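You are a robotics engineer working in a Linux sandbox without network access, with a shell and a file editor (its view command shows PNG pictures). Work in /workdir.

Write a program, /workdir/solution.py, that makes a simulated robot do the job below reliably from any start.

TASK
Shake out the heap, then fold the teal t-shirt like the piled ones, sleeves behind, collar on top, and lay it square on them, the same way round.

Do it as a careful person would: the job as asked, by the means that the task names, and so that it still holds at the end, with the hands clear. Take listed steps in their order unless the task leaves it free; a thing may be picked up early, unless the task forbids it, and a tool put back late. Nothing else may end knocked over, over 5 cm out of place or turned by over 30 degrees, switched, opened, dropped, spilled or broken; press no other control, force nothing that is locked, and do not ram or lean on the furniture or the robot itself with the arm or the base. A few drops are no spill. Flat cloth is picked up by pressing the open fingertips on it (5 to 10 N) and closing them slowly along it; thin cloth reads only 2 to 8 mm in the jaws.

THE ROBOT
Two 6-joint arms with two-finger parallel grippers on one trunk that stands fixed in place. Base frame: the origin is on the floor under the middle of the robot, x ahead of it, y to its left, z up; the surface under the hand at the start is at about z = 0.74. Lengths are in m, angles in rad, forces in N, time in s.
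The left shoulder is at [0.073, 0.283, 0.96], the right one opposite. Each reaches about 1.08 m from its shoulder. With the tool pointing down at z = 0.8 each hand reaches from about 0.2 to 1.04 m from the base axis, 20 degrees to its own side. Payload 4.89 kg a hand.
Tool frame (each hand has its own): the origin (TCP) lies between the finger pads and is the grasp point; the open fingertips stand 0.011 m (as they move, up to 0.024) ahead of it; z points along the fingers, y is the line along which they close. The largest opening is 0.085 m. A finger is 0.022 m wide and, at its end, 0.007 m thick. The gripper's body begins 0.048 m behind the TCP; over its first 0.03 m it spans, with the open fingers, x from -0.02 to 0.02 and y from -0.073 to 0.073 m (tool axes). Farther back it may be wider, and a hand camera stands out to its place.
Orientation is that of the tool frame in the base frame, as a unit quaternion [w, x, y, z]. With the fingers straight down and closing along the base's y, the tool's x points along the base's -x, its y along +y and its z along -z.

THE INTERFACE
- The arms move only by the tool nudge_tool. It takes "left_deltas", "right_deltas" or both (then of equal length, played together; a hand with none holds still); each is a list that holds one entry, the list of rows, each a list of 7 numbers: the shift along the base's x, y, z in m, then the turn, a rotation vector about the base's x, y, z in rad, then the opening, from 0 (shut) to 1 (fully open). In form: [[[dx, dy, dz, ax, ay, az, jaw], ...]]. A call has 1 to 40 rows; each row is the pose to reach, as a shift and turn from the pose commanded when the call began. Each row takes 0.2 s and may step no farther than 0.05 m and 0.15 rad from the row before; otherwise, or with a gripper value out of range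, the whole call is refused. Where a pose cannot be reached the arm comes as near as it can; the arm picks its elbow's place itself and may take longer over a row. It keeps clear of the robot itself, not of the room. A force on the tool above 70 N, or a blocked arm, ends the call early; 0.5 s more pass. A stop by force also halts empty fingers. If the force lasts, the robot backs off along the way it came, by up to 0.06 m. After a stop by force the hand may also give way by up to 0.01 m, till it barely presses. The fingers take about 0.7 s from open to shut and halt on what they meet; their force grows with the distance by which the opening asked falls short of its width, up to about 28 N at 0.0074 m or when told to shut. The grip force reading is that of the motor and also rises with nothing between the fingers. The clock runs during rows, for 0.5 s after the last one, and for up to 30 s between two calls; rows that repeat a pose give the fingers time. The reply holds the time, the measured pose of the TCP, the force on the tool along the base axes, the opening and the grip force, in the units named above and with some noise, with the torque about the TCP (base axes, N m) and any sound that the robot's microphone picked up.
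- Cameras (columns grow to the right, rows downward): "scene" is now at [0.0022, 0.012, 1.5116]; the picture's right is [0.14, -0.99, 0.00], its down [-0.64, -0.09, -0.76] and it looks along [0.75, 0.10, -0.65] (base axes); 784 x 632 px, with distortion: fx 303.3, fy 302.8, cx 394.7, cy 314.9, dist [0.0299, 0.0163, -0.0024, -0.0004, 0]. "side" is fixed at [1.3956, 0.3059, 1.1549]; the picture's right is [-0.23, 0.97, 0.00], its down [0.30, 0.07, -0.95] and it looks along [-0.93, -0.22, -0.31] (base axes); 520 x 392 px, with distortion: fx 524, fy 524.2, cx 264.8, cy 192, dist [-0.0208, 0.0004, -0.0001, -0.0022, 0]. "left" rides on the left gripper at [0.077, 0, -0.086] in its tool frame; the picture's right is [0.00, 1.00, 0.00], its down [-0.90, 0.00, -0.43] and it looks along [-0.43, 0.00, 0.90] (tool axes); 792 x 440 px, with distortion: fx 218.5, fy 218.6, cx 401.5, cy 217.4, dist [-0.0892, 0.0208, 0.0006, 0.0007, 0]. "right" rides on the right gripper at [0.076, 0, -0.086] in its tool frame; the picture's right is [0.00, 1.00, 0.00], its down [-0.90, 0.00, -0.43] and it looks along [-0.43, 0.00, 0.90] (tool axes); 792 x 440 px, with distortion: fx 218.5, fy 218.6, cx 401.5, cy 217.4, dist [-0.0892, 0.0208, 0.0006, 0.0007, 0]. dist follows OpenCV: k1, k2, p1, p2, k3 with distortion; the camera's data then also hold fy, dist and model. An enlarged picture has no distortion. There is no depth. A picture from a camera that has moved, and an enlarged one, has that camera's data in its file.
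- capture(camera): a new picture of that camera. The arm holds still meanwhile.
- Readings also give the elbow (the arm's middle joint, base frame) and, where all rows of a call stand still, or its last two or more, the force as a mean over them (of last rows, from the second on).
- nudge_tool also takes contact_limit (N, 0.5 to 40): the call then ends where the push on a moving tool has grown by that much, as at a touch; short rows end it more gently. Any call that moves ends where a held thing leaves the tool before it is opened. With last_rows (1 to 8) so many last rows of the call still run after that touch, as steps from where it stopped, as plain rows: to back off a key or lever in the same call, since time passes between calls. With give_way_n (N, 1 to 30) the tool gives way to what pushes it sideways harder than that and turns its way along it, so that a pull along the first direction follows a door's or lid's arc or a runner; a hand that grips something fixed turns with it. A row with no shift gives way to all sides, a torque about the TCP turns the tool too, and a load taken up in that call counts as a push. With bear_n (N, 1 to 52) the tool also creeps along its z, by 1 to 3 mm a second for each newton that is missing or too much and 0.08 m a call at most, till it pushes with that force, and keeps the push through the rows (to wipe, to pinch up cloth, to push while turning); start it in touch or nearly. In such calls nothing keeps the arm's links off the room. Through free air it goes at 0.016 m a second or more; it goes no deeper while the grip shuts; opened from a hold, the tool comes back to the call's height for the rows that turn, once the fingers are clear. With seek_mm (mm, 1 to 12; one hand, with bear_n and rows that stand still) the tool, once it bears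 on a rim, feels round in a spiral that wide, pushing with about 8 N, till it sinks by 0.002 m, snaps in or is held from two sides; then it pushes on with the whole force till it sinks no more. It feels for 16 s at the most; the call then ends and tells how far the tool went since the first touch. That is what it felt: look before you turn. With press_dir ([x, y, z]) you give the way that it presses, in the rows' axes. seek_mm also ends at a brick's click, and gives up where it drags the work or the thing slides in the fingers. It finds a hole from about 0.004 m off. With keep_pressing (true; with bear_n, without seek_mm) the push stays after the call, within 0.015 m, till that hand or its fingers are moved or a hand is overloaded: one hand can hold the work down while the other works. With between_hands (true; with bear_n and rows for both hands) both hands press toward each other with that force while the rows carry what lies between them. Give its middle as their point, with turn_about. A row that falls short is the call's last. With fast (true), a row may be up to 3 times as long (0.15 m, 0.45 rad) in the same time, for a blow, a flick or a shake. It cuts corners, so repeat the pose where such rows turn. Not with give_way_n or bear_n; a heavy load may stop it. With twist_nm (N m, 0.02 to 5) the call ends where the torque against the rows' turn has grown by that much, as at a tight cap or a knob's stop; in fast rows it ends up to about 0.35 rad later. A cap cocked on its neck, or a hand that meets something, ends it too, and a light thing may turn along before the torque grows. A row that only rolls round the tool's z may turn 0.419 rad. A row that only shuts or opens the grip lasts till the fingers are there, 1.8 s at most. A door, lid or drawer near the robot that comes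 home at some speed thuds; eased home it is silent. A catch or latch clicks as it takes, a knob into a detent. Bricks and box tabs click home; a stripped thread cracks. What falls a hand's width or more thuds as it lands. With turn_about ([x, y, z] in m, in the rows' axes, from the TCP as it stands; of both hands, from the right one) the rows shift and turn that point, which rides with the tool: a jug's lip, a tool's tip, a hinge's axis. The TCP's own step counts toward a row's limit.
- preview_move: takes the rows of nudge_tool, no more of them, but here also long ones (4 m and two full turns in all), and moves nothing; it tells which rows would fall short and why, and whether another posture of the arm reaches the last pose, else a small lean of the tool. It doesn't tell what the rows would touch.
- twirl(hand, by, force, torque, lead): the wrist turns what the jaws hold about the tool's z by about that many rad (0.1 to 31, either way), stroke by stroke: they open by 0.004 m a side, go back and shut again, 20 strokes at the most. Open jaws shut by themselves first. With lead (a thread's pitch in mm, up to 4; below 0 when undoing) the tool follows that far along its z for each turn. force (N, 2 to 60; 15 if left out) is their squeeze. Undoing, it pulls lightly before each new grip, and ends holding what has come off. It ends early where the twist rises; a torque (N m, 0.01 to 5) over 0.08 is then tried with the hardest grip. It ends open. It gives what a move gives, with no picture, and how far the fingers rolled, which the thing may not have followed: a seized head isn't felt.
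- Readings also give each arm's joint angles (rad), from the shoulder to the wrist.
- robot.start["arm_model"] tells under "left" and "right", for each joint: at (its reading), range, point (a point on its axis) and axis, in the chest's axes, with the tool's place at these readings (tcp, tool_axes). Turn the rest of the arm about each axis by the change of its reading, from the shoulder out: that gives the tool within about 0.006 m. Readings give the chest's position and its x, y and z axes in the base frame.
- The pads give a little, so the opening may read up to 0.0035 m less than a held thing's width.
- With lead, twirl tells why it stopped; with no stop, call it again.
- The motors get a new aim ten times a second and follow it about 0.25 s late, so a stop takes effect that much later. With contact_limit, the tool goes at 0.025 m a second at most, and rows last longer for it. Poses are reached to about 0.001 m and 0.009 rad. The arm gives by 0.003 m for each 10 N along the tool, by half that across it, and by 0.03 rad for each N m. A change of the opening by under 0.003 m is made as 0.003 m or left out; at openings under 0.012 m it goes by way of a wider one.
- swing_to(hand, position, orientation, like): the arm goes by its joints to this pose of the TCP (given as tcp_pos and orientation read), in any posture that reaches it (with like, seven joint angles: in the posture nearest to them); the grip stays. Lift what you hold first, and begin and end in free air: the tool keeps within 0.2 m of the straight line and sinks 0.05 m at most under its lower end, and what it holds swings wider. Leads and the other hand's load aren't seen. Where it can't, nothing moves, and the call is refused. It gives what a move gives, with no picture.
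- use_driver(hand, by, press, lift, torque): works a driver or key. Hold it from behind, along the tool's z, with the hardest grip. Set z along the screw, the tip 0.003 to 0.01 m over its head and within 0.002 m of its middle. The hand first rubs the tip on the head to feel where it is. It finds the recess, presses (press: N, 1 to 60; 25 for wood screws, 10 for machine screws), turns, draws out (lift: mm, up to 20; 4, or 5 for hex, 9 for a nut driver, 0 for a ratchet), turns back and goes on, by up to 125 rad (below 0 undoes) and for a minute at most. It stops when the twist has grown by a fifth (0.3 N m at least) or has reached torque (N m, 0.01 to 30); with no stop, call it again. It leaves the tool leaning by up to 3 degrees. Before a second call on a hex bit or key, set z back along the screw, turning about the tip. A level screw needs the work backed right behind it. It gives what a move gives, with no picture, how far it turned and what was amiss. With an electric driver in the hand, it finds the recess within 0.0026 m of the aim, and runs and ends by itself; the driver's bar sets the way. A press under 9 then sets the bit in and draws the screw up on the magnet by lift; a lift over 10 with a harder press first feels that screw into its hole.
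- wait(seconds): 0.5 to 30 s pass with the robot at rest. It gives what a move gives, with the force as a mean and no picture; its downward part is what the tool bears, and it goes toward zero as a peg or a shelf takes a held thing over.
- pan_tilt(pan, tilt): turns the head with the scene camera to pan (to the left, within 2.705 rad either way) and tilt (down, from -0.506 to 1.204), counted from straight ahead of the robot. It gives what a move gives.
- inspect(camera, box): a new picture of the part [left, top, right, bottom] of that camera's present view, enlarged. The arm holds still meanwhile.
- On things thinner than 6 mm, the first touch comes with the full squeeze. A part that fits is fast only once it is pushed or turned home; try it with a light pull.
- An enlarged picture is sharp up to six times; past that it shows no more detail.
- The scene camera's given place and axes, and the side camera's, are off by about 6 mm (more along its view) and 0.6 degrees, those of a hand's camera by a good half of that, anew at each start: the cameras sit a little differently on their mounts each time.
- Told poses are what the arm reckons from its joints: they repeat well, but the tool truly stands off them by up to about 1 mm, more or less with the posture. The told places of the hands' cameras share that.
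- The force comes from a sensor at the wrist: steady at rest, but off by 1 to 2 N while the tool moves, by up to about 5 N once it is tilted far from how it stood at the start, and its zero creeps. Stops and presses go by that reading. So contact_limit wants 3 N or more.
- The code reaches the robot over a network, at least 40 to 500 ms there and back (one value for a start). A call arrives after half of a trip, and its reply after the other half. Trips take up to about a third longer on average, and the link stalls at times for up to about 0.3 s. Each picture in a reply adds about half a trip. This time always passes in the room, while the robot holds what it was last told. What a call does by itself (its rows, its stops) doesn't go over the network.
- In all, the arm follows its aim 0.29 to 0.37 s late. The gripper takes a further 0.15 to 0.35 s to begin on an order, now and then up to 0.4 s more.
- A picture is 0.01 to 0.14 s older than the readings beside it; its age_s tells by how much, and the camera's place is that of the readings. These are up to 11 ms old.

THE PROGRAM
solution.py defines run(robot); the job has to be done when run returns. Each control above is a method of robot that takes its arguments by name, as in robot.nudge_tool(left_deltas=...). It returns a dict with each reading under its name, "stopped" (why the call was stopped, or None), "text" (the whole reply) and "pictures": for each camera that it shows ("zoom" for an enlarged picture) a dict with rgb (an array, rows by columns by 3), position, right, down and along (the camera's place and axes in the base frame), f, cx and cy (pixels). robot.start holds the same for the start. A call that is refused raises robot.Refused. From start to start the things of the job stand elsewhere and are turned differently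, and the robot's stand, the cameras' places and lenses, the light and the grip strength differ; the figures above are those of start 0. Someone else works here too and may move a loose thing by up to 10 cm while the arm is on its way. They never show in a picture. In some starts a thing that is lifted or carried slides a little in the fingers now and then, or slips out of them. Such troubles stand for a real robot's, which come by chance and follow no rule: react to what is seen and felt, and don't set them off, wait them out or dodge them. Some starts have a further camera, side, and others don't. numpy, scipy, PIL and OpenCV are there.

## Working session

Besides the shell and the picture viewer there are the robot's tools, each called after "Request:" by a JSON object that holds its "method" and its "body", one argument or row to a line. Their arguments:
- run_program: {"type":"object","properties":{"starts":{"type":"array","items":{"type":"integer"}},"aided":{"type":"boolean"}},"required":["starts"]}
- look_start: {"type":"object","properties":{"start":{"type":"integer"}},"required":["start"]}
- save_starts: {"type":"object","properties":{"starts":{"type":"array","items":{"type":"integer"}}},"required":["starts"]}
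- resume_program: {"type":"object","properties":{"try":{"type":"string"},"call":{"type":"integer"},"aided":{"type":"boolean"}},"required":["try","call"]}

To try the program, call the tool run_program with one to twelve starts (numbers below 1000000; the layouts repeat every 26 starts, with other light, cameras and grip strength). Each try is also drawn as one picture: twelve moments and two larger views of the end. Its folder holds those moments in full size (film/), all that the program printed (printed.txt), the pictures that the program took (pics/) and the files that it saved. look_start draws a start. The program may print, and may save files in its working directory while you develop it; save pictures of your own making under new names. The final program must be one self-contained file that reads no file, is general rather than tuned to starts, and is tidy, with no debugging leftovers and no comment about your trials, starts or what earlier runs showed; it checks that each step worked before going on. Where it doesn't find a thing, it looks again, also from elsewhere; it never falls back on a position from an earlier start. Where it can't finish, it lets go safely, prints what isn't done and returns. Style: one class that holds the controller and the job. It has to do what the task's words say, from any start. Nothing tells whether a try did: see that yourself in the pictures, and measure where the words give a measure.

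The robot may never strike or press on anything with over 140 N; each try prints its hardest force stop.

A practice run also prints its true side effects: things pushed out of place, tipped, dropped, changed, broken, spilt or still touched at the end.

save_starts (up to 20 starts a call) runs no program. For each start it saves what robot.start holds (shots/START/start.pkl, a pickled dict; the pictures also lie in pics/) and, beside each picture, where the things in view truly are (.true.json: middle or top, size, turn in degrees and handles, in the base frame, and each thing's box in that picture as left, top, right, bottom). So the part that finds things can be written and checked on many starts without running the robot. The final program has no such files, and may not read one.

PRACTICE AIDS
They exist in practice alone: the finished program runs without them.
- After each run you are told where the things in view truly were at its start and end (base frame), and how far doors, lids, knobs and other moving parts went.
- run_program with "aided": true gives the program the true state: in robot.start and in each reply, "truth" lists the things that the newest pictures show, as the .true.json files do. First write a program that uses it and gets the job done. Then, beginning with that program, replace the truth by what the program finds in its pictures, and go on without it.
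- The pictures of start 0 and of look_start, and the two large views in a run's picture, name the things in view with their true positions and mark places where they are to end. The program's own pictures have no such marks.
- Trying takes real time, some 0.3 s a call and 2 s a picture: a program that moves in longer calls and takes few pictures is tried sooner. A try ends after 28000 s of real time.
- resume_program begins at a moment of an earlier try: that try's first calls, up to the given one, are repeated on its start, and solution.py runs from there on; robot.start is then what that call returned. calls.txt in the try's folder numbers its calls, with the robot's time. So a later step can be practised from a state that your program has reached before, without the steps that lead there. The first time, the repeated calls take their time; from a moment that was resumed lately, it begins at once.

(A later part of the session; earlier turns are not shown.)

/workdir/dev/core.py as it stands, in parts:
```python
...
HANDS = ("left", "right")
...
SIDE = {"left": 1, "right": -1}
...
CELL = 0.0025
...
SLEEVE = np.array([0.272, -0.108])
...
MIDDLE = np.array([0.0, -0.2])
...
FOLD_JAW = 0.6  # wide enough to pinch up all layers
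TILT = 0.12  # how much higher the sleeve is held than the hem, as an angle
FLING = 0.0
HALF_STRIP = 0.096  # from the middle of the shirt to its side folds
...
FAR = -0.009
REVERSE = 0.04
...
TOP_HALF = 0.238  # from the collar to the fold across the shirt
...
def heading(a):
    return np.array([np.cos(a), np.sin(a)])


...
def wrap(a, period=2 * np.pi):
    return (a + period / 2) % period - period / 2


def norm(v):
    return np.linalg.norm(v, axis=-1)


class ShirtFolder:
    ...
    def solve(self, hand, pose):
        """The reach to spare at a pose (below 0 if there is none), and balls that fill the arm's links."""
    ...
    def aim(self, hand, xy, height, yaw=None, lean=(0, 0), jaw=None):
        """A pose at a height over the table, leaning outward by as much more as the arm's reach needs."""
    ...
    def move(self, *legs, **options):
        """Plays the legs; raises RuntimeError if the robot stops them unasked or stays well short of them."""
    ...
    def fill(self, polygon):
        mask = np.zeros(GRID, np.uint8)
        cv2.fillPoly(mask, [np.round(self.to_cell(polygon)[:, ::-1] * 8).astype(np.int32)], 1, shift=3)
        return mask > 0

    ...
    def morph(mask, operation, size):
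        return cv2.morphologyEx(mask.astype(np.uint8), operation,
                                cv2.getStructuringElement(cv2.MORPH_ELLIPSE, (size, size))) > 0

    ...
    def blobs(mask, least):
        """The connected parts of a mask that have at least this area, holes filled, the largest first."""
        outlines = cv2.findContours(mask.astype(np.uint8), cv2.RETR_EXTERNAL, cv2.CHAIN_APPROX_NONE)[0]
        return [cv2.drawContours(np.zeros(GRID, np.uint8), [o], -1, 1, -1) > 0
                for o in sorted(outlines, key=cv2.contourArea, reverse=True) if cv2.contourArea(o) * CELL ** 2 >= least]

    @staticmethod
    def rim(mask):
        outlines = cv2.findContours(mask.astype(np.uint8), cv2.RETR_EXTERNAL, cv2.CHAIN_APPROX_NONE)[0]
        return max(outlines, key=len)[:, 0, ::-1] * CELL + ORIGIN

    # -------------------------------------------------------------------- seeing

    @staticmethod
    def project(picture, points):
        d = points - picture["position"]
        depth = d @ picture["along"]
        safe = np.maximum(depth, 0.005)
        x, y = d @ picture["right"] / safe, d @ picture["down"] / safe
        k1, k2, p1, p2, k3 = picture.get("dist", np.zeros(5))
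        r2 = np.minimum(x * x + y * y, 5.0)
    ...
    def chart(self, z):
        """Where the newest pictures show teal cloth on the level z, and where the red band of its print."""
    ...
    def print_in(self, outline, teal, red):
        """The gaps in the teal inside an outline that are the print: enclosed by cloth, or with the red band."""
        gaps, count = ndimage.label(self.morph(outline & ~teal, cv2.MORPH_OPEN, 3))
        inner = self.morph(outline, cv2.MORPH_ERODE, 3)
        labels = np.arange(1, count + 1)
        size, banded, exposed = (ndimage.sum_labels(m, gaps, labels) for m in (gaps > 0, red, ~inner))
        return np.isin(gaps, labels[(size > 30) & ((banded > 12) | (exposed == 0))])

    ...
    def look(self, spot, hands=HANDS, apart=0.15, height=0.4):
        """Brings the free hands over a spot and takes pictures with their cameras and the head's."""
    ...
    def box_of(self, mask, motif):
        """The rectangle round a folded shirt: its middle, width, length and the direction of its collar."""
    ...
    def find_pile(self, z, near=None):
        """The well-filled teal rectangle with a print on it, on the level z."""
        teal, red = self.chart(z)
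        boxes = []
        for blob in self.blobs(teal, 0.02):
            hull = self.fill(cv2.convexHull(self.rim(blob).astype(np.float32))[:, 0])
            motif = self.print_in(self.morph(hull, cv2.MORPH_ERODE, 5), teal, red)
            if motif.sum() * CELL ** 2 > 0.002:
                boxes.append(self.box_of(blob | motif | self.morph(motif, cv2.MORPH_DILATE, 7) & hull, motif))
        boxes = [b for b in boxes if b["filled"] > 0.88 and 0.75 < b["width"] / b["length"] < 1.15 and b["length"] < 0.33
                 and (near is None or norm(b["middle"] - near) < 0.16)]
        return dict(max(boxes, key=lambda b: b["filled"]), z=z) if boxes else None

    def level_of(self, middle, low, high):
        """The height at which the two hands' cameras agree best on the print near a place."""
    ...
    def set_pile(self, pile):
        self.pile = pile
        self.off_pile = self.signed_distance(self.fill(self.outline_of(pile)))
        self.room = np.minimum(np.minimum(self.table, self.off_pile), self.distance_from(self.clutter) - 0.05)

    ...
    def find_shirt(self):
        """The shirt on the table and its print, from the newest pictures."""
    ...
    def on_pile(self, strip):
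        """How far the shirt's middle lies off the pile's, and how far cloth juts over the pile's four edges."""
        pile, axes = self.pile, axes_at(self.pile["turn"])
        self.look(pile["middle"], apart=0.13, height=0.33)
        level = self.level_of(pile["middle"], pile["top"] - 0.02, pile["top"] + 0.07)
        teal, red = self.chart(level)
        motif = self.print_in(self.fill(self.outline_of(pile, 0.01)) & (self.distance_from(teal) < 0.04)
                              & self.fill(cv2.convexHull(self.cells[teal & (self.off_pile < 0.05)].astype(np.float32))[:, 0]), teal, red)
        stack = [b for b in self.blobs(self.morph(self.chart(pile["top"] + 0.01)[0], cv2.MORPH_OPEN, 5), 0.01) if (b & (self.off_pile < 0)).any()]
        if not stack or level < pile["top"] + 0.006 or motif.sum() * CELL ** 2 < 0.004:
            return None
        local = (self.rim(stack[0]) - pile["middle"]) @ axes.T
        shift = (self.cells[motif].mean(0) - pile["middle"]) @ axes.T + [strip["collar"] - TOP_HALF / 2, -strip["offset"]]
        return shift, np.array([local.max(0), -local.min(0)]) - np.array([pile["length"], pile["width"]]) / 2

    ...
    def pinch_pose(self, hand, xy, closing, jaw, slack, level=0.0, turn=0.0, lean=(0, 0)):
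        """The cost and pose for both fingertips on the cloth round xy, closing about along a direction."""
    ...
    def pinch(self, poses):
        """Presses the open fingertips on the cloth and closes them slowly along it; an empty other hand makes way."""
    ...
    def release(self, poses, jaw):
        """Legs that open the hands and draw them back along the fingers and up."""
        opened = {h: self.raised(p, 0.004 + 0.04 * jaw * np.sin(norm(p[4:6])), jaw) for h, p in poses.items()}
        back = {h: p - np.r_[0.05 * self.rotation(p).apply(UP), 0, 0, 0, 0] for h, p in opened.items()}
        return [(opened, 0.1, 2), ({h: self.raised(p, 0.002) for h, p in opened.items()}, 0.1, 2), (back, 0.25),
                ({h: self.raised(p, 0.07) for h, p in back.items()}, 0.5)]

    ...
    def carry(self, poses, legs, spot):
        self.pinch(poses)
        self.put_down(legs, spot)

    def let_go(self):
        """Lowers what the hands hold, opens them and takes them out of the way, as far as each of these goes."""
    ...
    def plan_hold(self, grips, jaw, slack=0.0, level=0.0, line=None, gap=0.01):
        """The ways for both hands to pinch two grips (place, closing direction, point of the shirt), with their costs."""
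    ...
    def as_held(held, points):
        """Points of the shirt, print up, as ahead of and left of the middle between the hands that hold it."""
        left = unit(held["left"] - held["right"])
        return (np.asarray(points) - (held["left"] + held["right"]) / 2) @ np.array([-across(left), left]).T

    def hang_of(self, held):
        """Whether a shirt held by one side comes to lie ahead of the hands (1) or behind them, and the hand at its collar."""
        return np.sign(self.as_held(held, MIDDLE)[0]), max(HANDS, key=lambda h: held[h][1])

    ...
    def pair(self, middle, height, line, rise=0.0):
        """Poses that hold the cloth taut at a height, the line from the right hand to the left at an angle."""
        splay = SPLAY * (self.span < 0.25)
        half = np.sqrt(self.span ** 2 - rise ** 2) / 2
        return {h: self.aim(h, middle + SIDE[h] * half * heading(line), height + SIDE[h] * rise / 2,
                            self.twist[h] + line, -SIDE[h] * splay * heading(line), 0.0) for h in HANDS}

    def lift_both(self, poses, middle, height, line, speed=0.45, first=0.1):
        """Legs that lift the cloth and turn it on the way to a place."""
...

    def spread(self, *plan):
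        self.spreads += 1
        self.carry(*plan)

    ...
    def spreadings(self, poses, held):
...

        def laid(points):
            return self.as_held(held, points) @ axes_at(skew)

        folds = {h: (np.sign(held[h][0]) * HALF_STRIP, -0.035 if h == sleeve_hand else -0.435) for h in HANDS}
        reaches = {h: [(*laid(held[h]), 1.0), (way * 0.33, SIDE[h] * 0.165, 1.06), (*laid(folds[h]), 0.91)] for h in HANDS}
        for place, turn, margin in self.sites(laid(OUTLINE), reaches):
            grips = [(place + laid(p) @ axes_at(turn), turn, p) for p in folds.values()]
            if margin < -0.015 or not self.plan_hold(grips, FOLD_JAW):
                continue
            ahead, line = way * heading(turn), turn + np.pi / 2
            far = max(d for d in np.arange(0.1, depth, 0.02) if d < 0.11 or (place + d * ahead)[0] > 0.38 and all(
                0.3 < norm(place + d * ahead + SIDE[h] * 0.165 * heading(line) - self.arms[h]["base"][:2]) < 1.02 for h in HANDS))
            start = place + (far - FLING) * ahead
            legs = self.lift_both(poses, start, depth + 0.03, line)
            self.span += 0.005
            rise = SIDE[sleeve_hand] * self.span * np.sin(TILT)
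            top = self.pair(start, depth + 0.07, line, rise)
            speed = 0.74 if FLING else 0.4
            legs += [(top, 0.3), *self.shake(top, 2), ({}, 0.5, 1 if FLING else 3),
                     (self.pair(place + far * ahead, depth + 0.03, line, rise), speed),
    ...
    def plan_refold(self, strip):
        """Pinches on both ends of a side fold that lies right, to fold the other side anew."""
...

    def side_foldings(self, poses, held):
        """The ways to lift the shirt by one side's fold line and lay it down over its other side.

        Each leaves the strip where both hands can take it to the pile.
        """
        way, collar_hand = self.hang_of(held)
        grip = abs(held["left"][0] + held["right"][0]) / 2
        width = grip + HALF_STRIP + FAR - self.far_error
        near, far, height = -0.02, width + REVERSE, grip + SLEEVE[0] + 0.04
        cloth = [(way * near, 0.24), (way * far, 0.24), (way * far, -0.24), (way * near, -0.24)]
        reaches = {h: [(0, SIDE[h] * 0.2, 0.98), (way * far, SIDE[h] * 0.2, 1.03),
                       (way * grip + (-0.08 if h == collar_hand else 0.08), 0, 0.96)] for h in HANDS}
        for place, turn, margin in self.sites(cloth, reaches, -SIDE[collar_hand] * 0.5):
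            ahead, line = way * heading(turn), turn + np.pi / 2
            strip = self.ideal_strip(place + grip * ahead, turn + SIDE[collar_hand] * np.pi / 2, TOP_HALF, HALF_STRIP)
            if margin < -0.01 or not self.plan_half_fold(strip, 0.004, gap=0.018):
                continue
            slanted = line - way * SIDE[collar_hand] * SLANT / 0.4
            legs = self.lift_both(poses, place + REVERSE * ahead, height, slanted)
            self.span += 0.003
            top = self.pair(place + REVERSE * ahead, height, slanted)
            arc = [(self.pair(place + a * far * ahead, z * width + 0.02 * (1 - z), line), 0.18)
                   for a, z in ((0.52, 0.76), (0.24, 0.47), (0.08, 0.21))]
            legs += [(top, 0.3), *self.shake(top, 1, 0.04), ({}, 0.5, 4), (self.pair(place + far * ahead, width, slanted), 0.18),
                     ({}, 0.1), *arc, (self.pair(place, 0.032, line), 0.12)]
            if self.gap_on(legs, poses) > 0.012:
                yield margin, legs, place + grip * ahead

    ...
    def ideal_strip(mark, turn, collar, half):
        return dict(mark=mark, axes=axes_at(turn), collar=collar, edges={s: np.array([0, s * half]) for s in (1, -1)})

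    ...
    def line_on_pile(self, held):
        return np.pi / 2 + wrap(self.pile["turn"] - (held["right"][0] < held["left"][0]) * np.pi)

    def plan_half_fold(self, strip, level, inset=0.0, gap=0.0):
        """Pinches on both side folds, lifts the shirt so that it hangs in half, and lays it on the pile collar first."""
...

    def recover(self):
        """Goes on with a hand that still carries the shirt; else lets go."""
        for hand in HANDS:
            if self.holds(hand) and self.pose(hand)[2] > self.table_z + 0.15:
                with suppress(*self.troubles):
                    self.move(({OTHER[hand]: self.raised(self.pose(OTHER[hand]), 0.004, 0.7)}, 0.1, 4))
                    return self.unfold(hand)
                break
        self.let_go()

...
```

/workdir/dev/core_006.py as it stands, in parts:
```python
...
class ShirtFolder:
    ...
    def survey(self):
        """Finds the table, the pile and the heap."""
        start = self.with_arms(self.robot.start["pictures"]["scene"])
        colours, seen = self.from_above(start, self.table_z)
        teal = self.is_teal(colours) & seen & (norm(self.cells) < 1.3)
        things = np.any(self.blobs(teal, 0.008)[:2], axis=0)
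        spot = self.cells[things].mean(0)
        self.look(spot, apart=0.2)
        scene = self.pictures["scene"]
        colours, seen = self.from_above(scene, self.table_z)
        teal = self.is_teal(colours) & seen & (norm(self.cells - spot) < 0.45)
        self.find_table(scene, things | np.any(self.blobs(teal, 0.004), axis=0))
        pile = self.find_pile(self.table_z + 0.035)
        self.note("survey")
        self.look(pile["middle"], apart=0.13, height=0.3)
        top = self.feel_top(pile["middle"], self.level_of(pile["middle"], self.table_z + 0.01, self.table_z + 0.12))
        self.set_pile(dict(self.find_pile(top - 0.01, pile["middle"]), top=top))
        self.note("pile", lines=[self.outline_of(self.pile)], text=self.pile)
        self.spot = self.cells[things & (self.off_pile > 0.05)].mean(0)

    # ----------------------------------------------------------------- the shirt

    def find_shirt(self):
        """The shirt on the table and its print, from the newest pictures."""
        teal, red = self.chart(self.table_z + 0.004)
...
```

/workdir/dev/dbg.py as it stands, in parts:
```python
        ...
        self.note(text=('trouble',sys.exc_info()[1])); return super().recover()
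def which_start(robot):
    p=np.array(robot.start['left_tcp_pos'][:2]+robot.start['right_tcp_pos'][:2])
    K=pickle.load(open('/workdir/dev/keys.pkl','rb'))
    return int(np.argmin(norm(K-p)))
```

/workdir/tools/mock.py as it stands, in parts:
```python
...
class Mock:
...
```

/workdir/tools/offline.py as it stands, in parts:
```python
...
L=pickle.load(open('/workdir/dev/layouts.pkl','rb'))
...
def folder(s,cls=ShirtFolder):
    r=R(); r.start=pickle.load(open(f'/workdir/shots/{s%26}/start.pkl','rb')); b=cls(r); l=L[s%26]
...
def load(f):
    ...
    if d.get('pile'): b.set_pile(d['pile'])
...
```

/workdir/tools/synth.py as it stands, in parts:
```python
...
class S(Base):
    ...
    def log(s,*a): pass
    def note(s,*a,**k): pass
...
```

```bash
cd /workdir; python - <<'E'
s=open('dev/core.py').read()
def rep(a,b):
    global s
    assert s.count(a)>=1,a
    s=s.replace(a,b)
def cut(a,b,new):
    global s
    i=s.index(a); j=s.index(b,i); s=s[:i]+new+s[j:]
cut("    def side_foldings(","            slanted = line",'''    def strip_sites(self, held):
        """The sites for the held side's fold from which both hands can take the strip on to the pile."""
        way, collar_hand = key = self.hang_of(held)

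        def works(place, turn, margin):
            middle = place + way * HALF_STRIP * heading(turn)
            strip = self.ideal_strip(middle, turn + SIDE[collar_hand] * np.pi / 2, TOP_HALF, HALF_STRIP)
            return margin > -0.01 and self.plan_half_fold(strip, 0.004, gap=0.018)

        if key not in self.known_sites:
            near, far = -way * 0.02, way * (2 * HALF_STRIP + 0.025)
            reaches = {h: [(0, SIDE[h] * 0.2, 0.98), (far, SIDE[h] * 0.2, 1.03),
                           (way * HALF_STRIP + (-0.08 if h == collar_hand else 0.08), 0, 0.96)] for h in HANDS}
            sites = self.sites([(near, 0.24), (far, 0.24), (far, -0.24), (near, -0.24)], reaches, -SIDE[collar_hand] * 0.5)
            self.known_sites[key] = list(islice((site for site in sites if works(*site)), 6))
        return self.known_sites[key]

    def side_foldings(self, poses, held):
        """The ways to lift the shirt by one side's fold line and lay it down over its other side."""
        way, collar_hand = self.hang_of(held)
        grip = abs(held["left"][0] + held["right"][0]) / 2
        width = grip + HALF_STRIP + FAR - self.far_error
        far, height = width + REVERSE, grip + SLEEVE[0] + 0.04
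        for place, turn, margin in self.strip_sites(held):
            ahead, line = way * heading(turn), turn + np.pi / 2
''')
rep("if margin < -0.015 or not self.plan_hold(grips, FOLD_JAW):","if margin < -0.015 or not any(self.strip_sites(hold[2]) for hold in self.plan_hold(grips, FOLD_JAW)):")
rep("        self.pile = pile\n","        self.pile, self.known_sites = pile, {}\n")
open('dev/core.py','w').write(s)
E
cd tools; (OUT=a python synth.py | grep -v "^The t-shirt" > /tmp/s1.txt 2>&1 & BACK=1 FLIP=1 OUT=b python synth.py | grep -v "^The t-shirt" > /tmp/s2.txt 2>&1; wait); cat /tmp/s1.txt /tmp/s2.txt
```

```text
0 89 cpu3 diag <<put_down reach -0.013 clear 0.054 L726>> spread side lay
1 86 cpu2 diag <<pinch reach 0.001 clear 0.002 L699>> spread side lay
2 89 cpu2 diag <<put_down reach -0.014 clear 0.082 L726>> spread side lay
3 88 cpu2 diag spread side lay
4 88 cpu2 diag spread side lay
5 89 cpu2 diag spread side lay
6 87 cpu2 diag spread side lay
7 89 cpu2 diag <<put_down reach -0.014 clear 0.075 L726>> spread side lay
8 88 cpu3 diag spread side lay
9 90 cpu3 diag spread side lay <<put_down reach -0.108 clear 0.024 L726>>
10 89 cpu2 diag spread side lay
11 87 cpu1 diag spread side lay
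12 89 cpu2 diag spread side lay
13 88 cpu3 diag spread side lay
14 89 cpu2 diag spread side lay
15 89 cpu2 diag spread side lay
16 89 cpu2 diag spread side lay
17 87 cpu2 diag spread side lay
18 89 cpu2 diag <<put_down reach -0.014 clear 0.082 L726>> spread side lay
19 89 cpu2 diag <<put_down reach -0.015 clear 0.079 L726>> spread side lay
20 89 cpu2 diag spread side lay
21 89 cpu2 diag <<put_down reach -0.014 clear 0.082 L726>> spread side lay
22 89 cpu3 diag spread side lay
23 94 cpu3 diag spreadA sideA lay
24 88 cpu3 diag spread side lay
25 89 cpu3 diag <<put_down reach -0.012 clear 0.101 L726>> spread side lay
(990, 1890, 3)
0 90 cpu3 diag spreadA side lay
1 89 cpu2 diag spreadA side lay
2 88 cpu2 diag spreadA side lay
3 88 cpu2 diag spreadA side lay
4 89 cpu2 diag spread side lay
5 91 cpu2 diag spread side lay
6 115 cpu4 diag CORNERl diag spread side lay
7 88 cpu2 diag spreadA side lay
8 89 cpu2 diag spreadA side lay
9 90 cpu3 diag spreadA side lay <<put_down reach -0.108 clear 0.025 L726>>
10 90 cpu2 diag spread side lay
11 115 cpu5 diag CORNERl diag spread side lay
12 88 cpu2 diag spreadA side lay
13 88 cpu2 diag spreadA side lay
14 88 cpu2 diag spreadA side lay
15 89 cpu2 diag spreadA side lay
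16 89 cpu2 diag spreadA side lay
17 115 cpu5 diag CORNERl diag spread side lay
18 88 cpu3 diag spreadA side lay
19 89 cpu2 diag spreadA side lay
20 89 cpu3 diag spreadA side lay
21 88 cpu2 diag spreadA side lay
22 88 cpu3 diag spreadA side lay
23 93 cpu3 diag spreadA sideA lay
24 88 cpu2 diag spreadA side lay
25 89 cpu3 diag spreadA side lay
(990, 1890, 3)
```

```bash
cd /workdir; sed -i 's/self.arms\[h\]\["base"\]\[:2\]) < 1.02 for h in HANDS))/self.arms[h]["base"][:2]) < 1.0 for h in HANDS))/' dev/core.py
python - <<'E'
d=open('/workdir/dev/dbg.py').read()
i=d.index("    def spread(self"); j=d.index("    def recover(self")
d=d[:i]+'''    def plan_hold(self,*a,**k):
        r=super().plan_hold(*a,**k)
        if not hasattr(self,'helds'): self.helds={}
        for c,p,h in r: self.helds[id(p)]=(p,h)
        return r
    def spread(self,poses,*a):
        held=self.helds[id(poses)][1]; self.last='-sp'+('' if self.as_held(held,MIDDLE)[0]>0 else 'A'); self.log('SPREAD',self.last,held); return super().spread(poses,*a)
    def fold_sides(self,side,poses,*a):
        held=self.helds[id(poses)][1]; self.last='-side'+('' if self.as_held(held,MIDDLE)[0]>0 else 'A'); self.log('SIDEFOLD',self.last,held,poses); return super().fold_sides(side,poses,*a)
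    def open_diagonal(self):
        self.last='-dg'; self.log('DIAG',round(norm(self.pose('left')[:2]-self.pose('right')[:2]),3)); return super().open_diagonal()
'''+d[j:]
i=d.index("def which_start")
d=d[:i]+'''def which_start(robot):
    import os
    return int(os.getcwd().split('start')[-1].split('_')[0].split('/')[0])
'''
open('/workdir/dev/dbg.py','w').write(d)
E
cat > solution.py <<'E'
import sys
sys.path.insert(0, '/workdir/dev')
from dbg import *
LOW = dict(REVERSE=0.025, FAR=-0.002)
V = {0: dict(TILT=0.1), 5: dict(TILT=0.2), 6: dict(TILT=0.1, FLING=0.25, **LOW), 9: dict(TILT=0.1, FLING=0.3), 35: dict(TILT=0.2, FLING=0.3),
     17: dict(TILT=0.1), 23: dict(TILT=0.2, **LOW), 2: dict(TILT=0.0, FLING=0.3), 13: dict(TILT=0.2, FLING=0.3, **LOW), 20: dict(TILT=0.28),
     22: dict(TILT=0.1, **LOW), 10: dict(TILT=0.1, FLING=0.3)}
class Exp(Dbg):
    mode = None
    def is_neat(self, strip):
        neat = super().is_neat(strip); self.log('NEAT', neat)
        return neat or self.strips > 0 or not self.plan_refold(strip)
    def stack(self, strip, plan):
        pile = self.pile; collar, top = heading(pile['turn']), pile['top'] - self.table_z
        fold = pile['middle'] - collar * (TOP_HALF / 2 - 0.031)
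        if self.mode == 'fling':
            poses = plan[0]; line = self.line_on_pile(self.helds[id(poses)][1])
            legs = self.lift_both(poses, fold - 0.2 * collar, top + TOP_HALF + 0.06, line, 0.35, TOP_HALF + 0.11)
            self.span += 0.008
            far = max(d for d in np.arange(0, 0.24, 0.01) if all(self.solve(h, p)[0] > 0.005 for h, p in self.pair(fold + d * collar, top + TOP_HALF + 0.04, line).items()))
            self.log('far', far)
            legs += [({}, 0.2, 4), (self.pair(fold + far * collar, top + TOP_HALF + 0.05, line), 0.74), ({}, 0.74),
                     (self.pair(fold + collar * 0.05, top + 0.07, line), 0.74), ({}, 0.2), (self.pair(fold, top + 0.034, line), 0.12)]
            self.carry(poses, legs, pile['middle']); self.on_pile(strip); return True
        if self.mode == 'single':
            self.pile = dict(pile, middle=np.array([0.72, -0.17]), top=0.74)
            plan = self.plan_half_fold(strip, 0.004); self.pile = pile
            self.carry(*plan); self.look(self.spot, apart=0.13, height=0.33)
            mask, motif = self.find_shirt(); box = self.box_of(mask, motif); self.note('packet', mask, [], motif, text=box, z=0.755)
            xy = box['middle'] - heading(box['turn']) * (box['length'] / 2 - 0.028)
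            pose = self.pinch_pose('right', xy, box['turn'], 0.6, 0, 0.012)[1]
            self.pinch({'right': pose}); yaw = pose[3] + wrap(pile['turn'] - box['turn'])
            at = lambda p, z: {'right': self.aim('right', p, z, yaw)}
            self.move((at(xy, 0.35), 0.25), (at(fold + collar * TOP_HALF, top + TOP_HALF + 0.06), 0.3))
            self.note('hang', cameras=('side', 'scene'))
            self.move((at(fold + collar * (TOP_HALF - 0.025), top + TOP_HALF - 0.01), 0.15), (at(fold + collar * 0.04, top + 0.06), 0.18),
                      (at(fold + collar * 0.005, top + 0.034), 0.12), *self.release(at(fold + collar * 0.005, top + 0.034), 0.4))
            self.on_pile(strip); return True
        core.TIME_ALLOWED = 0
        return super().stack(strip, plan)
    def pinch_middle(self, xy, level):
        if core.TIME_ALLOWED == 0: raise KeyboardInterrupt
        return super().pinch_middle(xy, level)
def run(robot):
    d = Exp(robot); n = which_start(robot); d.mode = {9: 'single', 35: 'fling'}.get(n)
    core.TIME_ALLOWED = 165
    for k, v in V[n].items(): setattr(core, k, v)
    d.log(V[n])
    try:
        d.run()
        if n in (2, 22, 6): d.let_go()
    except KeyboardInterrupt: pass
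    except Exception:
        d.log(traceback.format_exc()); print(traceback.format_exc()[-600:])
E
cat > /tmp/m.py <<'E'
import sys,os; sys.path.insert(0,'/workdir/tools'); sys.path.insert(0,'/workdir')
from mock import *
import solution,core
n=int(sys.argv[1]); os.makedirs(f'/tmp/mock/x_start{n}',exist_ok=True); os.chdir(f'/tmp/mock/x_start{n}'); open('log.txt','w')
solution.run(Mock(n%26))
E
timeout 200 python /tmp/m.py 2; grep -v "^  \[" /tmp/mock/x_start2/log.txt | cut -c1-250 | head -30
cd tools; cat > /tmp/e.py <<'E'
import sys,os; os.environ['EXP']='1'; sys.path.insert(0,'/workdir/tools')
from synth import *
for mode in('fling','single'):
    b=folder(9,S); b.robot=Mock(9); b.troubles=(RuntimeError,Mock.Refused); b.heap=b.spot=L[9]['heap']; b.out=[]; b.drawn=[]; b.helds={}; b.mode=mode; core.FLING=0.3; core.TIME_ALLOWED=200
    b.log=lambda *a:print(*a) if a[0]=='far' else None
    try: b.run()
    except Exception: traceback.print_exc()
    print(b.out)
E
python /tmp/e.py
```

```text
Not done: the t-shirt does not lie folded on the pile (the time is up).
{'TILT': 0.0, 'FLING': 0.3}
pile {'middle': [0.488, -0.222], 'width': 0.211, 'length': 0.244, 'turn': -0.105, 'filled': 0.989, 'z': 0.718, 'top': 0.728}
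   truth pile open 0.18 [[0.626, 0.106, 0.742], [0.708, 0.112, 0.741], [0.703, -0.013, 0.741], [0.658, 0.17, 0.743]] [0.786, 0.019, 0.742] top 0.869 corners [[0.609, 0.174, 0.743], [0.693, -0.027, 0.75], [0.8, 0.01, 0.744], [0.758, 0.164, 0.75]]
   truth pile [([0.472, -0.213, 0.771], -97.0), ([0.482, -0.216, 0.75], -100.0)]
   truth heap open 0.18 [[0.626, 0.106, 0.742], [0.708, 0.112, 0.741], [0.703, -0.013, 0.741], [0.658, 0.17, 0.743]] [0.786, 0.019, 0.742] top 0.869 corners [[0.609, 0.174, 0.743], [0.693, -0.027, 0.75], [0.8, 0.01, 0.744], [0.758, 0.164, 0.75]]
   truth line open 0.18 [[0.626, 0.106, 0.742], [0.708, 0.112, 0.741], [0.703, -0.013, 0.741], [0.658, 0.17, 0.743]] [0.786, 0.019, 0.742] top 0.869 corners [[0.609, 0.174, 0.743], [0.693, -0.027, 0.75], [0.8, 0.01, 0.744], [0.758, 0.164, 0.75]]
   truth line open 0.18 [[0.626, 0.106, 0.742], [0.708, 0.112, 0.741], [0.703, -0.013, 0.741], [0.658, 0.17, 0.743]] [0.786, 0.019, 0.742] top 0.869 corners [[0.609, 0.174, 0.743], [0.693, -0.027, 0.75], [0.8, 0.01, 0.744], [0.758, 0.164, 0.75]]
   truth line open 0.18 [[0.626, 0.106, 0.742], [0.708, 0.112, 0.741], [0.703, -0.013, 0.741], [0.658, 0.17, 0.743]] [0.786, 0.019, 0.742] top 0.869 corners [[0.609, 0.174, 0.743], [0.693, -0.027, 0.75], [0.8, 0.01, 0.744], [0.758, 0.164, 0.75]]
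DIAG 0.59
fit-dg {'origin': [0.563, 1.12], 'axes': [[0.909, 0.416], [-0.416, 0.909]], 'explained': 0.542, 'outside': 0.0, 'open': 0.367, 'front': 0.0, 'clean': {'s1': 0.542, 's-1': 0.725}}
   truth fit-dg open 0.18 [[0.626, 0.106, 0.742], [0.708, 0.112, 0.741], [0.703, -0.013, 0.741], [0.658, 0.17, 0.743]] [0.786, 0.019, 0.742] top 0.869 corners [[0.609, 0.174, 0.743], [0.693, -0.027, 0.75], [0.8, 0.01, 0.744], [0.758, 0.164, 0.75]]
   truth line open 0.18 [[0.626, 0.106, 0.742], [0.708, 0.112, 0.741], [0.703, -0.013, 0.741], [0.658, 0.17, 0.743]] [0.786, 0.019, 0.742] top 0.869 corners [[0.609, 0.174, 0.743], [0.693, -0.027, 0.75], [0.8, 0.01, 0.744], [0.758, 0.164, 0.75]]
DIAG 0.59
fit-dg {'origin': [0.563, 1.12], 'axes': [[0.909, 0.416], [-0.416, 0.909]], 'explained': 0.542, 'outside': 0.0, 'open': 0.367, 'front': 0.0, 'clean': {'s1': 0.542, 's-1': 0.725}}
   truth fit-dg open 0.18 [[0.626, 0.106, 0.742], [0.708, 0.112, 0.741], [0.703, -0.013, 0.741], [0.658, 0.17, 0.743]] [0.786, 0.019, 0.742] top 0.869 corners [[0.609, 0.174, 0.743], [0.693, -0.027, 0.75], [0.8, 0.01, 0.744], [0.758, 0.164, 0.75]]
   truth line open 0.18 [[0.626, 0.106, 0.742], [0.708, 0.112, 0.741], [0.703, -0.013, 0.741], [0.658, 0.17, 0.743]] [0.786, 0.019, 0.742] top 0.869 corners [[0.609, 0.174, 0.743], [0.693, -0.027, 0.75], [0.8, 0.01, 0.744], [0.758, 0.164, 0.75]]
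DIAG 0.59
fit-dg {'origin': [0.563, 1.12], 'axes': [[0.909, 0.416], [-0.416, 0.909]], 'explained': 0.542, 'outside': 0.0, 'open': 0.367, 'front': 0.0, 'clean': {'s1': 0.542, 's-1': 0.725}}
   truth fit-dg open 0.18 [[0.626, 0.106, 0.742], [0.708, 0.112, 0.741], [0.703, -0.013, 0.741], [0.658, 0.17, 0.743]] [0.786, 0.019, 0.742] top 0.869 corners [[0.609, 0.174, 0.743], [0.693, -0.027, 0.75], [0.8, 0.01, 0.744], [0.758, 0.164, 0.75]]
   truth line open 0.18 [[0.626, 0.106, 0.742], [0.708, 0.112, 0.741], [0.703, -0.013, 0.741], [0.658, 0.17, 0.743]] [0.786, 0.019, 0.742] top 0.869 corners [[0.609, 0.174, 0.743], [0.693, -0.027, 0.75], [0.8, 0.01, 0.744], [0.758, 0.164, 0.75]]
DIAG 0.59
fit-dg {'origin': [0.563, 1.12], 'axes': [[0.909, 0.416], [-0.416, 0.909]], 'explained': 0.542, 'outside': 0.0, 'open': 0.367, 'front': 0.0, 'clean': {'s1': 0.542, 's-1': 0.725}}
   truth fit-dg open 0.18 [[0.626, 0.106, 0.742], [0.708, 0.112, 0.741], [0.703, -0.013, 0.741], [0.658, 0.17, 0.743]] [0.786, 0.019, 0.742] top 0.869 corners [[0.609, 0.174, 0.743], [0.693, -0.027, 0.75], [0.8, 0.01, 0.744], [0.758, 0.164, 0.75]]
   truth line open 0.18 [[0.626, 0.106, 0.742], [0.708, 0.112, 0.741], [0.703, -0.013, 0.741], [0.658, 0.17, 0.743]] [0.786, 0.019, 0.742] top 0.869 corners [[0.609, 0.174, 0.743], [0.693, -0.027, 0.75], [0.8, 0.01, 0.744], [0.758, 0.164, 0.75]]
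DIAG 0.59
far 0.1
The t-shirt is shaken out, folded and lies on the pile.
['diag', 'spread', 'side', 'lay']
The t-shirt is shaken out, folded and lies on the pile.
['diag', 'spread', 'side', 'lay']
```

```bash
cd /workdir/tools; cat > t_end.py <<'E'
from offline import *
for f in sorted(sum((glob.glob(a) for a in sys.argv[1:]),[])):
    b,d=load(f); b.look=lambda *a,**k:None
    print(f[-26:],b.level_of(b.pile['middle'],0.76,0.85).round(3),b.pile['top'].round(3),b.on_pile(dict(collar=0.175,offset=0.0)))
E
python t_end.py '../runs/006_*/d*_end.pkl' '../runs/006_start1*/d02_pile.pkl'
```

```text
s/006_start12/d02_pile.pkl 0.769 0.778 None
s/006_start14/d02_pile.pkl 0.782 0.782 None
s/006_start15/d02_pile.pkl 0.777 0.778 None
s/006_start18/d02_pile.pkl 0.769 0.782 None
s/006_start19/d02_pile.pkl 0.777 0.78 None
ns/006_start25/d13_end.pkl 0.793 0.782 (array([-0.009,  0.01 ]), array([[-0.002,  0.031],
       [ 0.021,  0.031]]))
```

```bash
cd /workdir; python - <<'E'
s=open('dev/core.py').read()
def cut(a,b,new):
    global s
    i=s.index(a); j=s.index(b,i); s=s[:i]+new+s[j:]
cut('        self.look(pile["middle"], apart=0.13, height=0.33)\n','        shift = (self.cells[motif]','''        self.look(pile["middle"], apart=0.13, height=0.3)
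        stacks = [b for b in self.blobs(self.morph(self.chart(pile["top"] + 0.008)[0], cv2.MORPH_OPEN, 5), 0.01)
                  if (b & (self.off_pile < 0)).any()]
        if not stacks:
            return None
        motif = self.print_in(self.morph(self.hull(stacks[0]), cv2.MORPH_ERODE, 5), *self.chart(pile["top"] + 0.02))
        if motif.sum() * CELL ** 2 < 0.004:
            return None
        local = (self.rim(stacks[0]) - pile["middle"]) @ axes.T
''')
s=s.replace("hull = self.fill(cv2.convexHull(self.rim(blob).astype(np.float32))[:, 0])","hull = self.hull(blob)")
s=s.replace('''    # -------------------------------------------------------------------- seeing
''','''    def hull(self, mask):
        return self.fill(cv2.convexHull(self.rim(mask).astype(np.float32))[:, 0])

    # -------------------------------------------------------------------- seeing
''')
open('dev/core.py','w').write(s)
E
cd tools; python t_end.py '../runs/006_*/d*_end.pkl' '../runs/006_start1[245]/d02_pile.pkl'
```

```text
s/006_start12/d02_pile.pkl 0.769 0.778 (array([0.001, 0.009]), array([[-0.009, -0.009],
       [ 0.001, -0.004]]))
s/006_start14/d02_pile.pkl 0.782 0.782 (array([-0.001,  0.004]), array([[-0.004, -0.009],
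       [ 0.001, -0.002]]))
s/006_start15/d02_pile.pkl 0.777 0.778 (array([-0.001,  0.006]), array([[-0.008, -0.006],
       [ 0.003,  0.002]]))
ns/006_start25/d13_end.pkl 0.793 0.782 (array([-0.01,  0.01]), array([[0.001, 0.028],
       [0.023, 0.031]]))
```

Request:
{"method": "run_program", "body": {
  "starts": [0,5,6,9,35,17,23,2,13,20,22,10],
  "aided": true
}}

```text
start 0: the program ran to its end; ended at 166 s after 91 calls; force stops 0; side effects: none; picture: runs/007_start0/film.png
truly, at the start (base frame, m): teal t-shirt middle [0.842, 0.139, 0.775], its own corners (two of the hem, then the upper outer ends) [[0.767, 0.169, 0.742], [0.849, 0.164, 0.741], [0.829, 0.04, 0.741], [0.807, 0.227, 0.743]], the middle of its top edge [0.915, 0.062, 0.742], 18% lying open; folded teal t-shirt middle [0.67, -0.169, 0.771], turned -85.0 degrees; folded teal t-shirt middle [0.683, -0.161, 0.75], turned -88.0 degrees
truly, at the end (base frame, m): teal t-shirt middle [0.676, -0.162, 0.793], its own corners (two of the hem, then the upper outer ends) [[0.79, -0.067, 0.777], [0.794, -0.235, 0.794], [0.736, -0.151, 0.788], [0.743, -0.158, 0.797]], the middle of its top edge [0.785, -0.144, 0.788], 30% lying open; folded teal t-shirt middle [0.67, -0.169, 0.771], turned -85.0 degrees; folded teal t-shirt middle [0.682, -0.161, 0.75], turned -88.0 degrees

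start 5: the program ran to its end; ended at 202 s after 94 calls; force stops 0; side effects: none; picture: runs/007_start5/film.png
truly, at the start (base frame, m): teal t-shirt middle [0.584, 0.431, 0.775], its own corners (two of the hem, then the upper outer ends) [[0.504, 0.435, 0.742], [0.582, 0.457, 0.741], [0.604, 0.334, 0.741], [0.522, 0.503, 0.743]], the middle of its top edge [0.678, 0.382, 0.742], 18% lying open; folded teal t-shirt middle [0.411, 0.134, 0.771], turned -94.0 degrees; folded teal t-shirt middle [0.42, 0.133, 0.75], turned -96.0 degrees
truly, at the end (base frame, m): teal t-shirt middle [0.785, 0.24, 0.746], its own corners (two of the hem, then the upper outer ends) [[0.659, 0.249, 0.753], [0.824, 0.533, 0.765], [0.563, 0.321, 0.749], [0.951, -0.012, 0.757]], the middle of its top edge [0.709, 0.078, 0.742], 63% lying open
Not done: the t-shirt does not lie folded on the pile (the time is up).

start 6: the program ran to its end; ended at 160 s after 74 calls; force stops 0; side effects: none; picture: runs/007_start6/film.png
truly, at the start (base frame, m): teal t-shirt middle [0.858, 0.183, 0.775], its own corners (two of the hem, then the upper outer ends) [[0.806, 0.244, 0.742], [0.876, 0.201, 0.741], [0.8, 0.102, 0.741], [0.869, 0.277, 0.743]], the middle of its top edge [0.886, 0.08, 0.742], 18% lying open; folded teal t-shirt middle [0.53, 0.075, 0.771], turned -132.0 degrees; folded teal t-shirt middle [0.541, 0.073, 0.75], turned -135.0 degrees
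truly, at the end (base frame, m): teal t-shirt middle [0.541, 0.072, 0.796], its own corners (two of the hem, then the upper outer ends) [[0.671, 0.056, 0.785], [0.552, -0.072, 0.783], [0.597, 0.05, 0.79], [0.647, 0.062, 0.8]], the middle of its top edge [0.589, -0.04, 0.79], 30% lying open; folded teal t-shirt middle [0.53, 0.075, 0.771], turned -132.0 degrees; folded teal t-shirt middle [0.541, 0.073, 0.75], turned -135.0 degrees

start 9: the program ran to its end; ended at 141 s after 65 calls; force stops 0; side effects: none; picture: runs/007_start9/film.png
truly, at the start (base frame, m): teal t-shirt middle [0.876, -0.23, 0.775], its own corners (two of the hem, then the upper outer ends) [[0.802, -0.201, 0.742], [0.883, -0.206, 0.741], [0.862, -0.329, 0.741], [0.842, -0.142, 0.743]], the middle of its top edge [0.948, -0.308, 0.742], 18% lying open; folded teal t-shirt middle [0.693, -0.492, 0.771], turned -102.0 degrees; folded teal t-shirt middle [0.702, -0.495, 0.75], turned -105.0 degrees
truly, at the end (base frame, m): teal t-shirt middle [0.729, -0.176, 0.755], its own corners (two of the hem, then the upper outer ends) [[0.836, -0.139, 0.741], [0.78, -0.266, 0.742], [0.774, -0.218, 0.763], [0.796, -0.239, 0.75]], the middle of its top edge [0.868, -0.175, 0.748], 28% lying open; folded teal t-shirt middle [0.693, -0.492, 0.771], turned -102.0 degrees; folded teal t-shirt middle [0.702, -0.495, 0.75], turned -105.0 degrees
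/workdir/dev/core.py:442: RuntimeWarning: Mean of empty slice.
  away = np.array([x, y]) / 1000 - self.cells[motif].mean(0)
  ret = um.true_divide(
/workdir/dev/core.py:265: RuntimeWarning: invalid value encountered in cast
  i, j = np.moveaxis(np.round(self.to_cell(xy)).astype(int), -1, 0)
   ~~~~~~~~~^^
  File "/workdir/dev/core.py", line 1141, in step
    return self.stack(strip, plan)
           ~~~~~~~~~~^^^^^^^^^^^^^
  File "solution.py", line 31, in stack
    pose = self.pinch_pose('right', xy, box['turn'], 0.6, 0, 0.012)[1]
           ~~~~~~~~~~~~~~~^^^^^^^^^^^^^^^^^^^^^^^^^^^^^^^^^^^^^^^^^
  File "/workdir/dev/core.py", line 688, in pinch_pose
    for tilt in np.arange(outward @ lean, min(0.56, options[-1][0] - 0.3 * abs(twist)), 0.05):
                ~~~~~~~~~^^^^^^^^^^^^^^^^^^^^^^^^^^^^^^^^^^^^^^^^^^^^^^^^^^^^^^^^^^^^^^^^^^^^
ValueError: arange: cannot compute length

start 35: the program ran to its end; ended at 168 s after 88 calls; force stops 0; side effects: none; picture: runs/007_start35/film.png
truly, at the start (base frame, m): teal t-shirt middle [0.876, -0.23, 0.775], its own corners (two of the hem, then the upper outer ends) [[0.802, -0.201, 0.742], [0.883, -0.206, 0.741], [0.862, -0.329, 0.741], [0.842, -0.142, 0.743]], the middle of its top edge [0.948, -0.308, 0.742], 18% lying open; folded teal t-shirt middle [0.693, -0.492, 0.771], turned -102.0 degrees; folded teal t-shirt middle [0.702, -0.495, 0.75], turned -105.0 degrees
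truly, at the end (base frame, m): teal t-shirt middle [0.668, -0.48, 0.802], its own corners (two of the hem, then the upper outer ends) [[0.764, -0.461, 0.789], [0.706, -0.547, 0.785], [0.747, -0.49, 0.783], [0.696, -0.484, 0.786]], the middle of its top edge [0.783, -0.481, 0.783], 22% lying open; folded teal t-shirt middle [0.692, -0.492, 0.771], turned -102.0 degrees; folded teal t-shirt middle [0.702, -0.495, 0.75], turned -105.0 degrees
The t-shirt is shaken out, folded and lies on the pile.

start 17: the program ran to its end; ended at 174 s after 86 calls; force stops 0; side effects: none; picture: runs/007_start17/film.png
truly, at the start (base frame, m): teal t-shirt middle [0.851, 0.168, 0.775], its own corners (two of the hem, then the upper outer ends) [[0.789, 0.22, 0.742], [0.865, 0.189, 0.741], [0.806, 0.078, 0.741], [0.846, 0.263, 0.743]], the middle of its top edge [0.895, 0.071, 0.742], 18% lying open; folded teal t-shirt middle [0.567, 0.131, 0.771], turned -137.0 degrees; folded teal t-shirt middle [0.575, 0.126, 0.75], turned -139.0 degrees
truly, at the end (base frame, m): teal t-shirt middle [0.889, 0.09, 0.749], its own corners (two of the hem, then the upper outer ends) [[0.694, -0.091, 0.741], [0.938, -0.151, 0.746], [1.097, 0.137, 0.741], [0.704, 0.273, 0.742]], the middle of its top edge [0.943, 0.239, 0.745], 68% lying open; folded teal t-shirt middle [0.567, 0.131, 0.771], turned -137.0 degrees; folded teal t-shirt middle [0.575, 0.126, 0.75], turned -139.0 degrees
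Not done: the t-shirt does not lie folded on the pile (the time is up).

start 23: the program ran to its end; ended at 182 s after 79 calls; force stops 1, the hardest at 70 N; side effects: none; picture: runs/007_start23/film.png
truly, at the start (base frame, m): teal t-shirt middle [0.72, -0.407, 0.775], its own corners (two of the hem, then the upper outer ends) [[0.753, -0.334, 0.742], [0.744, -0.416, 0.741], [0.621, -0.389, 0.741], [0.81, -0.377, 0.743]], the middle of its top edge [0.638, -0.476, 0.742], 18% lying open; folded teal t-shirt middle [0.425, -0.207, 0.771], turned -177.0 degrees; folded teal t-shirt middle [0.431, -0.217, 0.75], turned -180.0 degrees
truly, at the end (base frame, m): teal t-shirt middle [0.835, -0.31, 0.752], its own corners (two of the hem, then the upper outer ends) [[0.887, -0.093, 0.753], [0.823, -0.09, 0.742], [0.824, -0.346, 0.741], [0.688, -0.367, 0.747]], the middle of its top edge [0.875, -0.537, 0.755], 45% lying open; folded teal t-shirt middle [0.425, -0.207, 0.771], turned -177.0 degrees; folded teal t-shirt middle [0.431, -0.217, 0.75], turned -180.0 degrees
Not done: the t-shirt does not lie folded on the pile (the time is up).

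start 2: the program ran to its end; ended at 173 s after 88 calls; force stops 0; side effects: none; picture: runs/007_start2/film.png
truly, at the start (base frame, m): teal t-shirt middle [0.704, 0.087, 0.775], its own corners (two of the hem, then the upper outer ends) [[0.626, 0.106, 0.742], [0.708, 0.112, 0.741], [0.703, -0.013, 0.741], [0.658, 0.17, 0.743]], the middle of its top edge [0.786, 0.019, 0.742], 18% lying open; folded teal t-shirt middle [0.472, -0.213, 0.771], turned -97.0 degrees; folded teal t-shirt middle [0.482, -0.216, 0.75], turned -100.0 degrees
truly, at the end (base frame, m): teal t-shirt middle [0.48, -0.212, 0.796], its own corners (two of the hem, then the upper outer ends) [[0.618, -0.147, 0.79], [0.576, -0.301, 0.787], [0.512, -0.193, 0.794], [0.531, -0.237, 0.807]], the middle of its top edge [0.583, -0.246, 0.791], 27% lying open; folded teal t-shirt middle [0.472, -0.213, 0.771], turned -97.0 degrees; folded teal t-shirt middle [0.482, -0.216, 0.75], turned -100.0 degrees
The t-shirt is shaken out, folded and lies on the pile.

start 13: the program ran to its end; ended at 228 s after 93 calls; force stops 0; side effects: none; picture: runs/007_start13/film.png
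truly, at the start (base frame, m): teal t-shirt middle [0.698, 0.087, 0.775], its own corners (two of the hem, then the upper outer ends) [[0.619, 0.101, 0.742], [0.7, 0.113, 0.741], [0.706, -0.012, 0.741], [0.646, 0.166, 0.743]], the middle of its top edge [0.786, 0.027, 0.742], 18% lying open; folded teal t-shirt middle [0.511, -0.201, 0.771], turned -96.0 degrees; folded teal t-shirt middle [0.52, -0.203, 0.75], turned -98.0 degrees
truly, at the end (base frame, m): teal t-shirt middle [0.749, 0.185, 0.746], its own corners (two of the hem, then the upper outer ends) [[0.835, -0.116, 0.762], [0.609, 0.134, 0.756], [0.807, 0.394, 0.753], [0.54, 0.09, 0.747]], the middle of its top edge [0.666, 0.347, 0.742], 60% lying open; folded teal t-shirt middle [0.511, -0.201, 0.771], turned -96.0 degrees; folded teal t-shirt middle [0.52, -0.203, 0.75], turned -98.0 degrees
Not done: the t-shirt does not lie folded on the pile (the time is up).

start 20: the program ran to its end; ended at 182 s after 80 calls; force stops 0; side effects: none; picture: runs/007_start20/film.png
truly, at the start (base frame, m): teal t-shirt middle [0.74, -0.085, 0.775], its own corners (two of the hem, then the upper outer ends) [[0.664, -0.061, 0.742], [0.746, -0.06, 0.741], [0.734, -0.185, 0.741], [0.699, 0.0, 0.743]], the middle of its top edge [0.819, -0.157, 0.742], 18% lying open; folded teal t-shirt middle [0.564, -0.357, 0.771], turned -82.0 degrees; folded teal t-shirt middle [0.576, -0.346, 0.75], turned -85.0 degrees
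truly, at the end (base frame, m): teal t-shirt middle [0.725, 0.104, 0.748], its own corners (two of the hem, then the upper outer ends) [[0.871, 0.337, 0.746], [0.58, 0.327, 0.743], [0.467, -0.027, 0.745], [0.987, 0.011, 0.745]], the middle of its top edge [0.721, -0.039, 0.742], 80% lying open; folded teal t-shirt middle [0.564, -0.357, 0.771], turned -82.0 degrees; folded teal t-shirt middle [0.576, -0.346, 0.75], turned -85.0 degrees
Not done: the t-shirt does not lie folded on the pile (the time is up).

start 22: the program ran to its end; ended at 185 s after 85 calls; force stops 0; side effects: none; picture: runs/007_start22/film.png
truly, at the start (base frame, m): teal t-shirt middle [0.678, 0.058, 0.775], its own corners (two of the hem, then the upper outer ends) [[0.599, 0.072, 0.742], [0.68, 0.084, 0.741], [0.685, -0.041, 0.741], [0.626, 0.138, 0.743]], the middle of its top edge [0.765, -0.003, 0.742], 18% lying open; folded teal t-shirt middle [0.565, -0.272, 0.771], turned -85.0 degrees; folded teal t-shirt middle [0.577, -0.264, 0.75], turned -88.0 degrees
truly, at the end (base frame, m): teal t-shirt middle [0.717, 0.122, 0.745], its own corners (two of the hem, then the upper outer ends) [[0.776, 0.353, 0.742], [0.526, 0.345, 0.756], [0.484, -0.013, 0.75], [0.996, 0.058, 0.751]], the middle of its top edge [0.751, -0.09, 0.742], 90% lying open; folded teal t-shirt middle [0.565, -0.272, 0.771], turned -85.0 degrees; folded teal t-shirt middle [0.577, -0.264, 0.75], turned -88.0 degrees
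Not done: the t-shirt does not lie folded on the pile (the time is up).

start 10: the program ran to its end; ended at 141 s after 75 calls; force stops 0; side effects: none; picture: runs/007_start10/film.png
truly, at the start (base frame, m): teal t-shirt middle [0.677, 0.144, 0.775], its own corners (two of the hem, then the upper outer ends) [[0.598, 0.158, 0.742], [0.679, 0.17, 0.741], [0.685, 0.045, 0.741], [0.625, 0.223, 0.743]], the middle of its top edge [0.764, 0.084, 0.742], 18% lying open; folded teal t-shirt middle [0.663, -0.155, 0.771], turned -95.0 degrees; folded teal t-shirt middle [0.672, -0.156, 0.75], turned -97.0 degrees
truly, at the end (base frame, m): teal t-shirt middle [0.664, -0.16, 0.796], its own corners (two of the hem, then the upper outer ends) [[0.754, -0.103, 0.804], [0.757, -0.264, 0.777], [0.722, -0.134, 0.81], [0.723, -0.098, 0.818]], the middle of its top edge [0.762, -0.206, 0.786], 28% lying open; folded teal t-shirt middle [0.663, -0.155, 0.771], turned -95.0 degrees; folded teal t-shirt middle [0.672, -0.156, 0.75], turned -97.0 degrees
```

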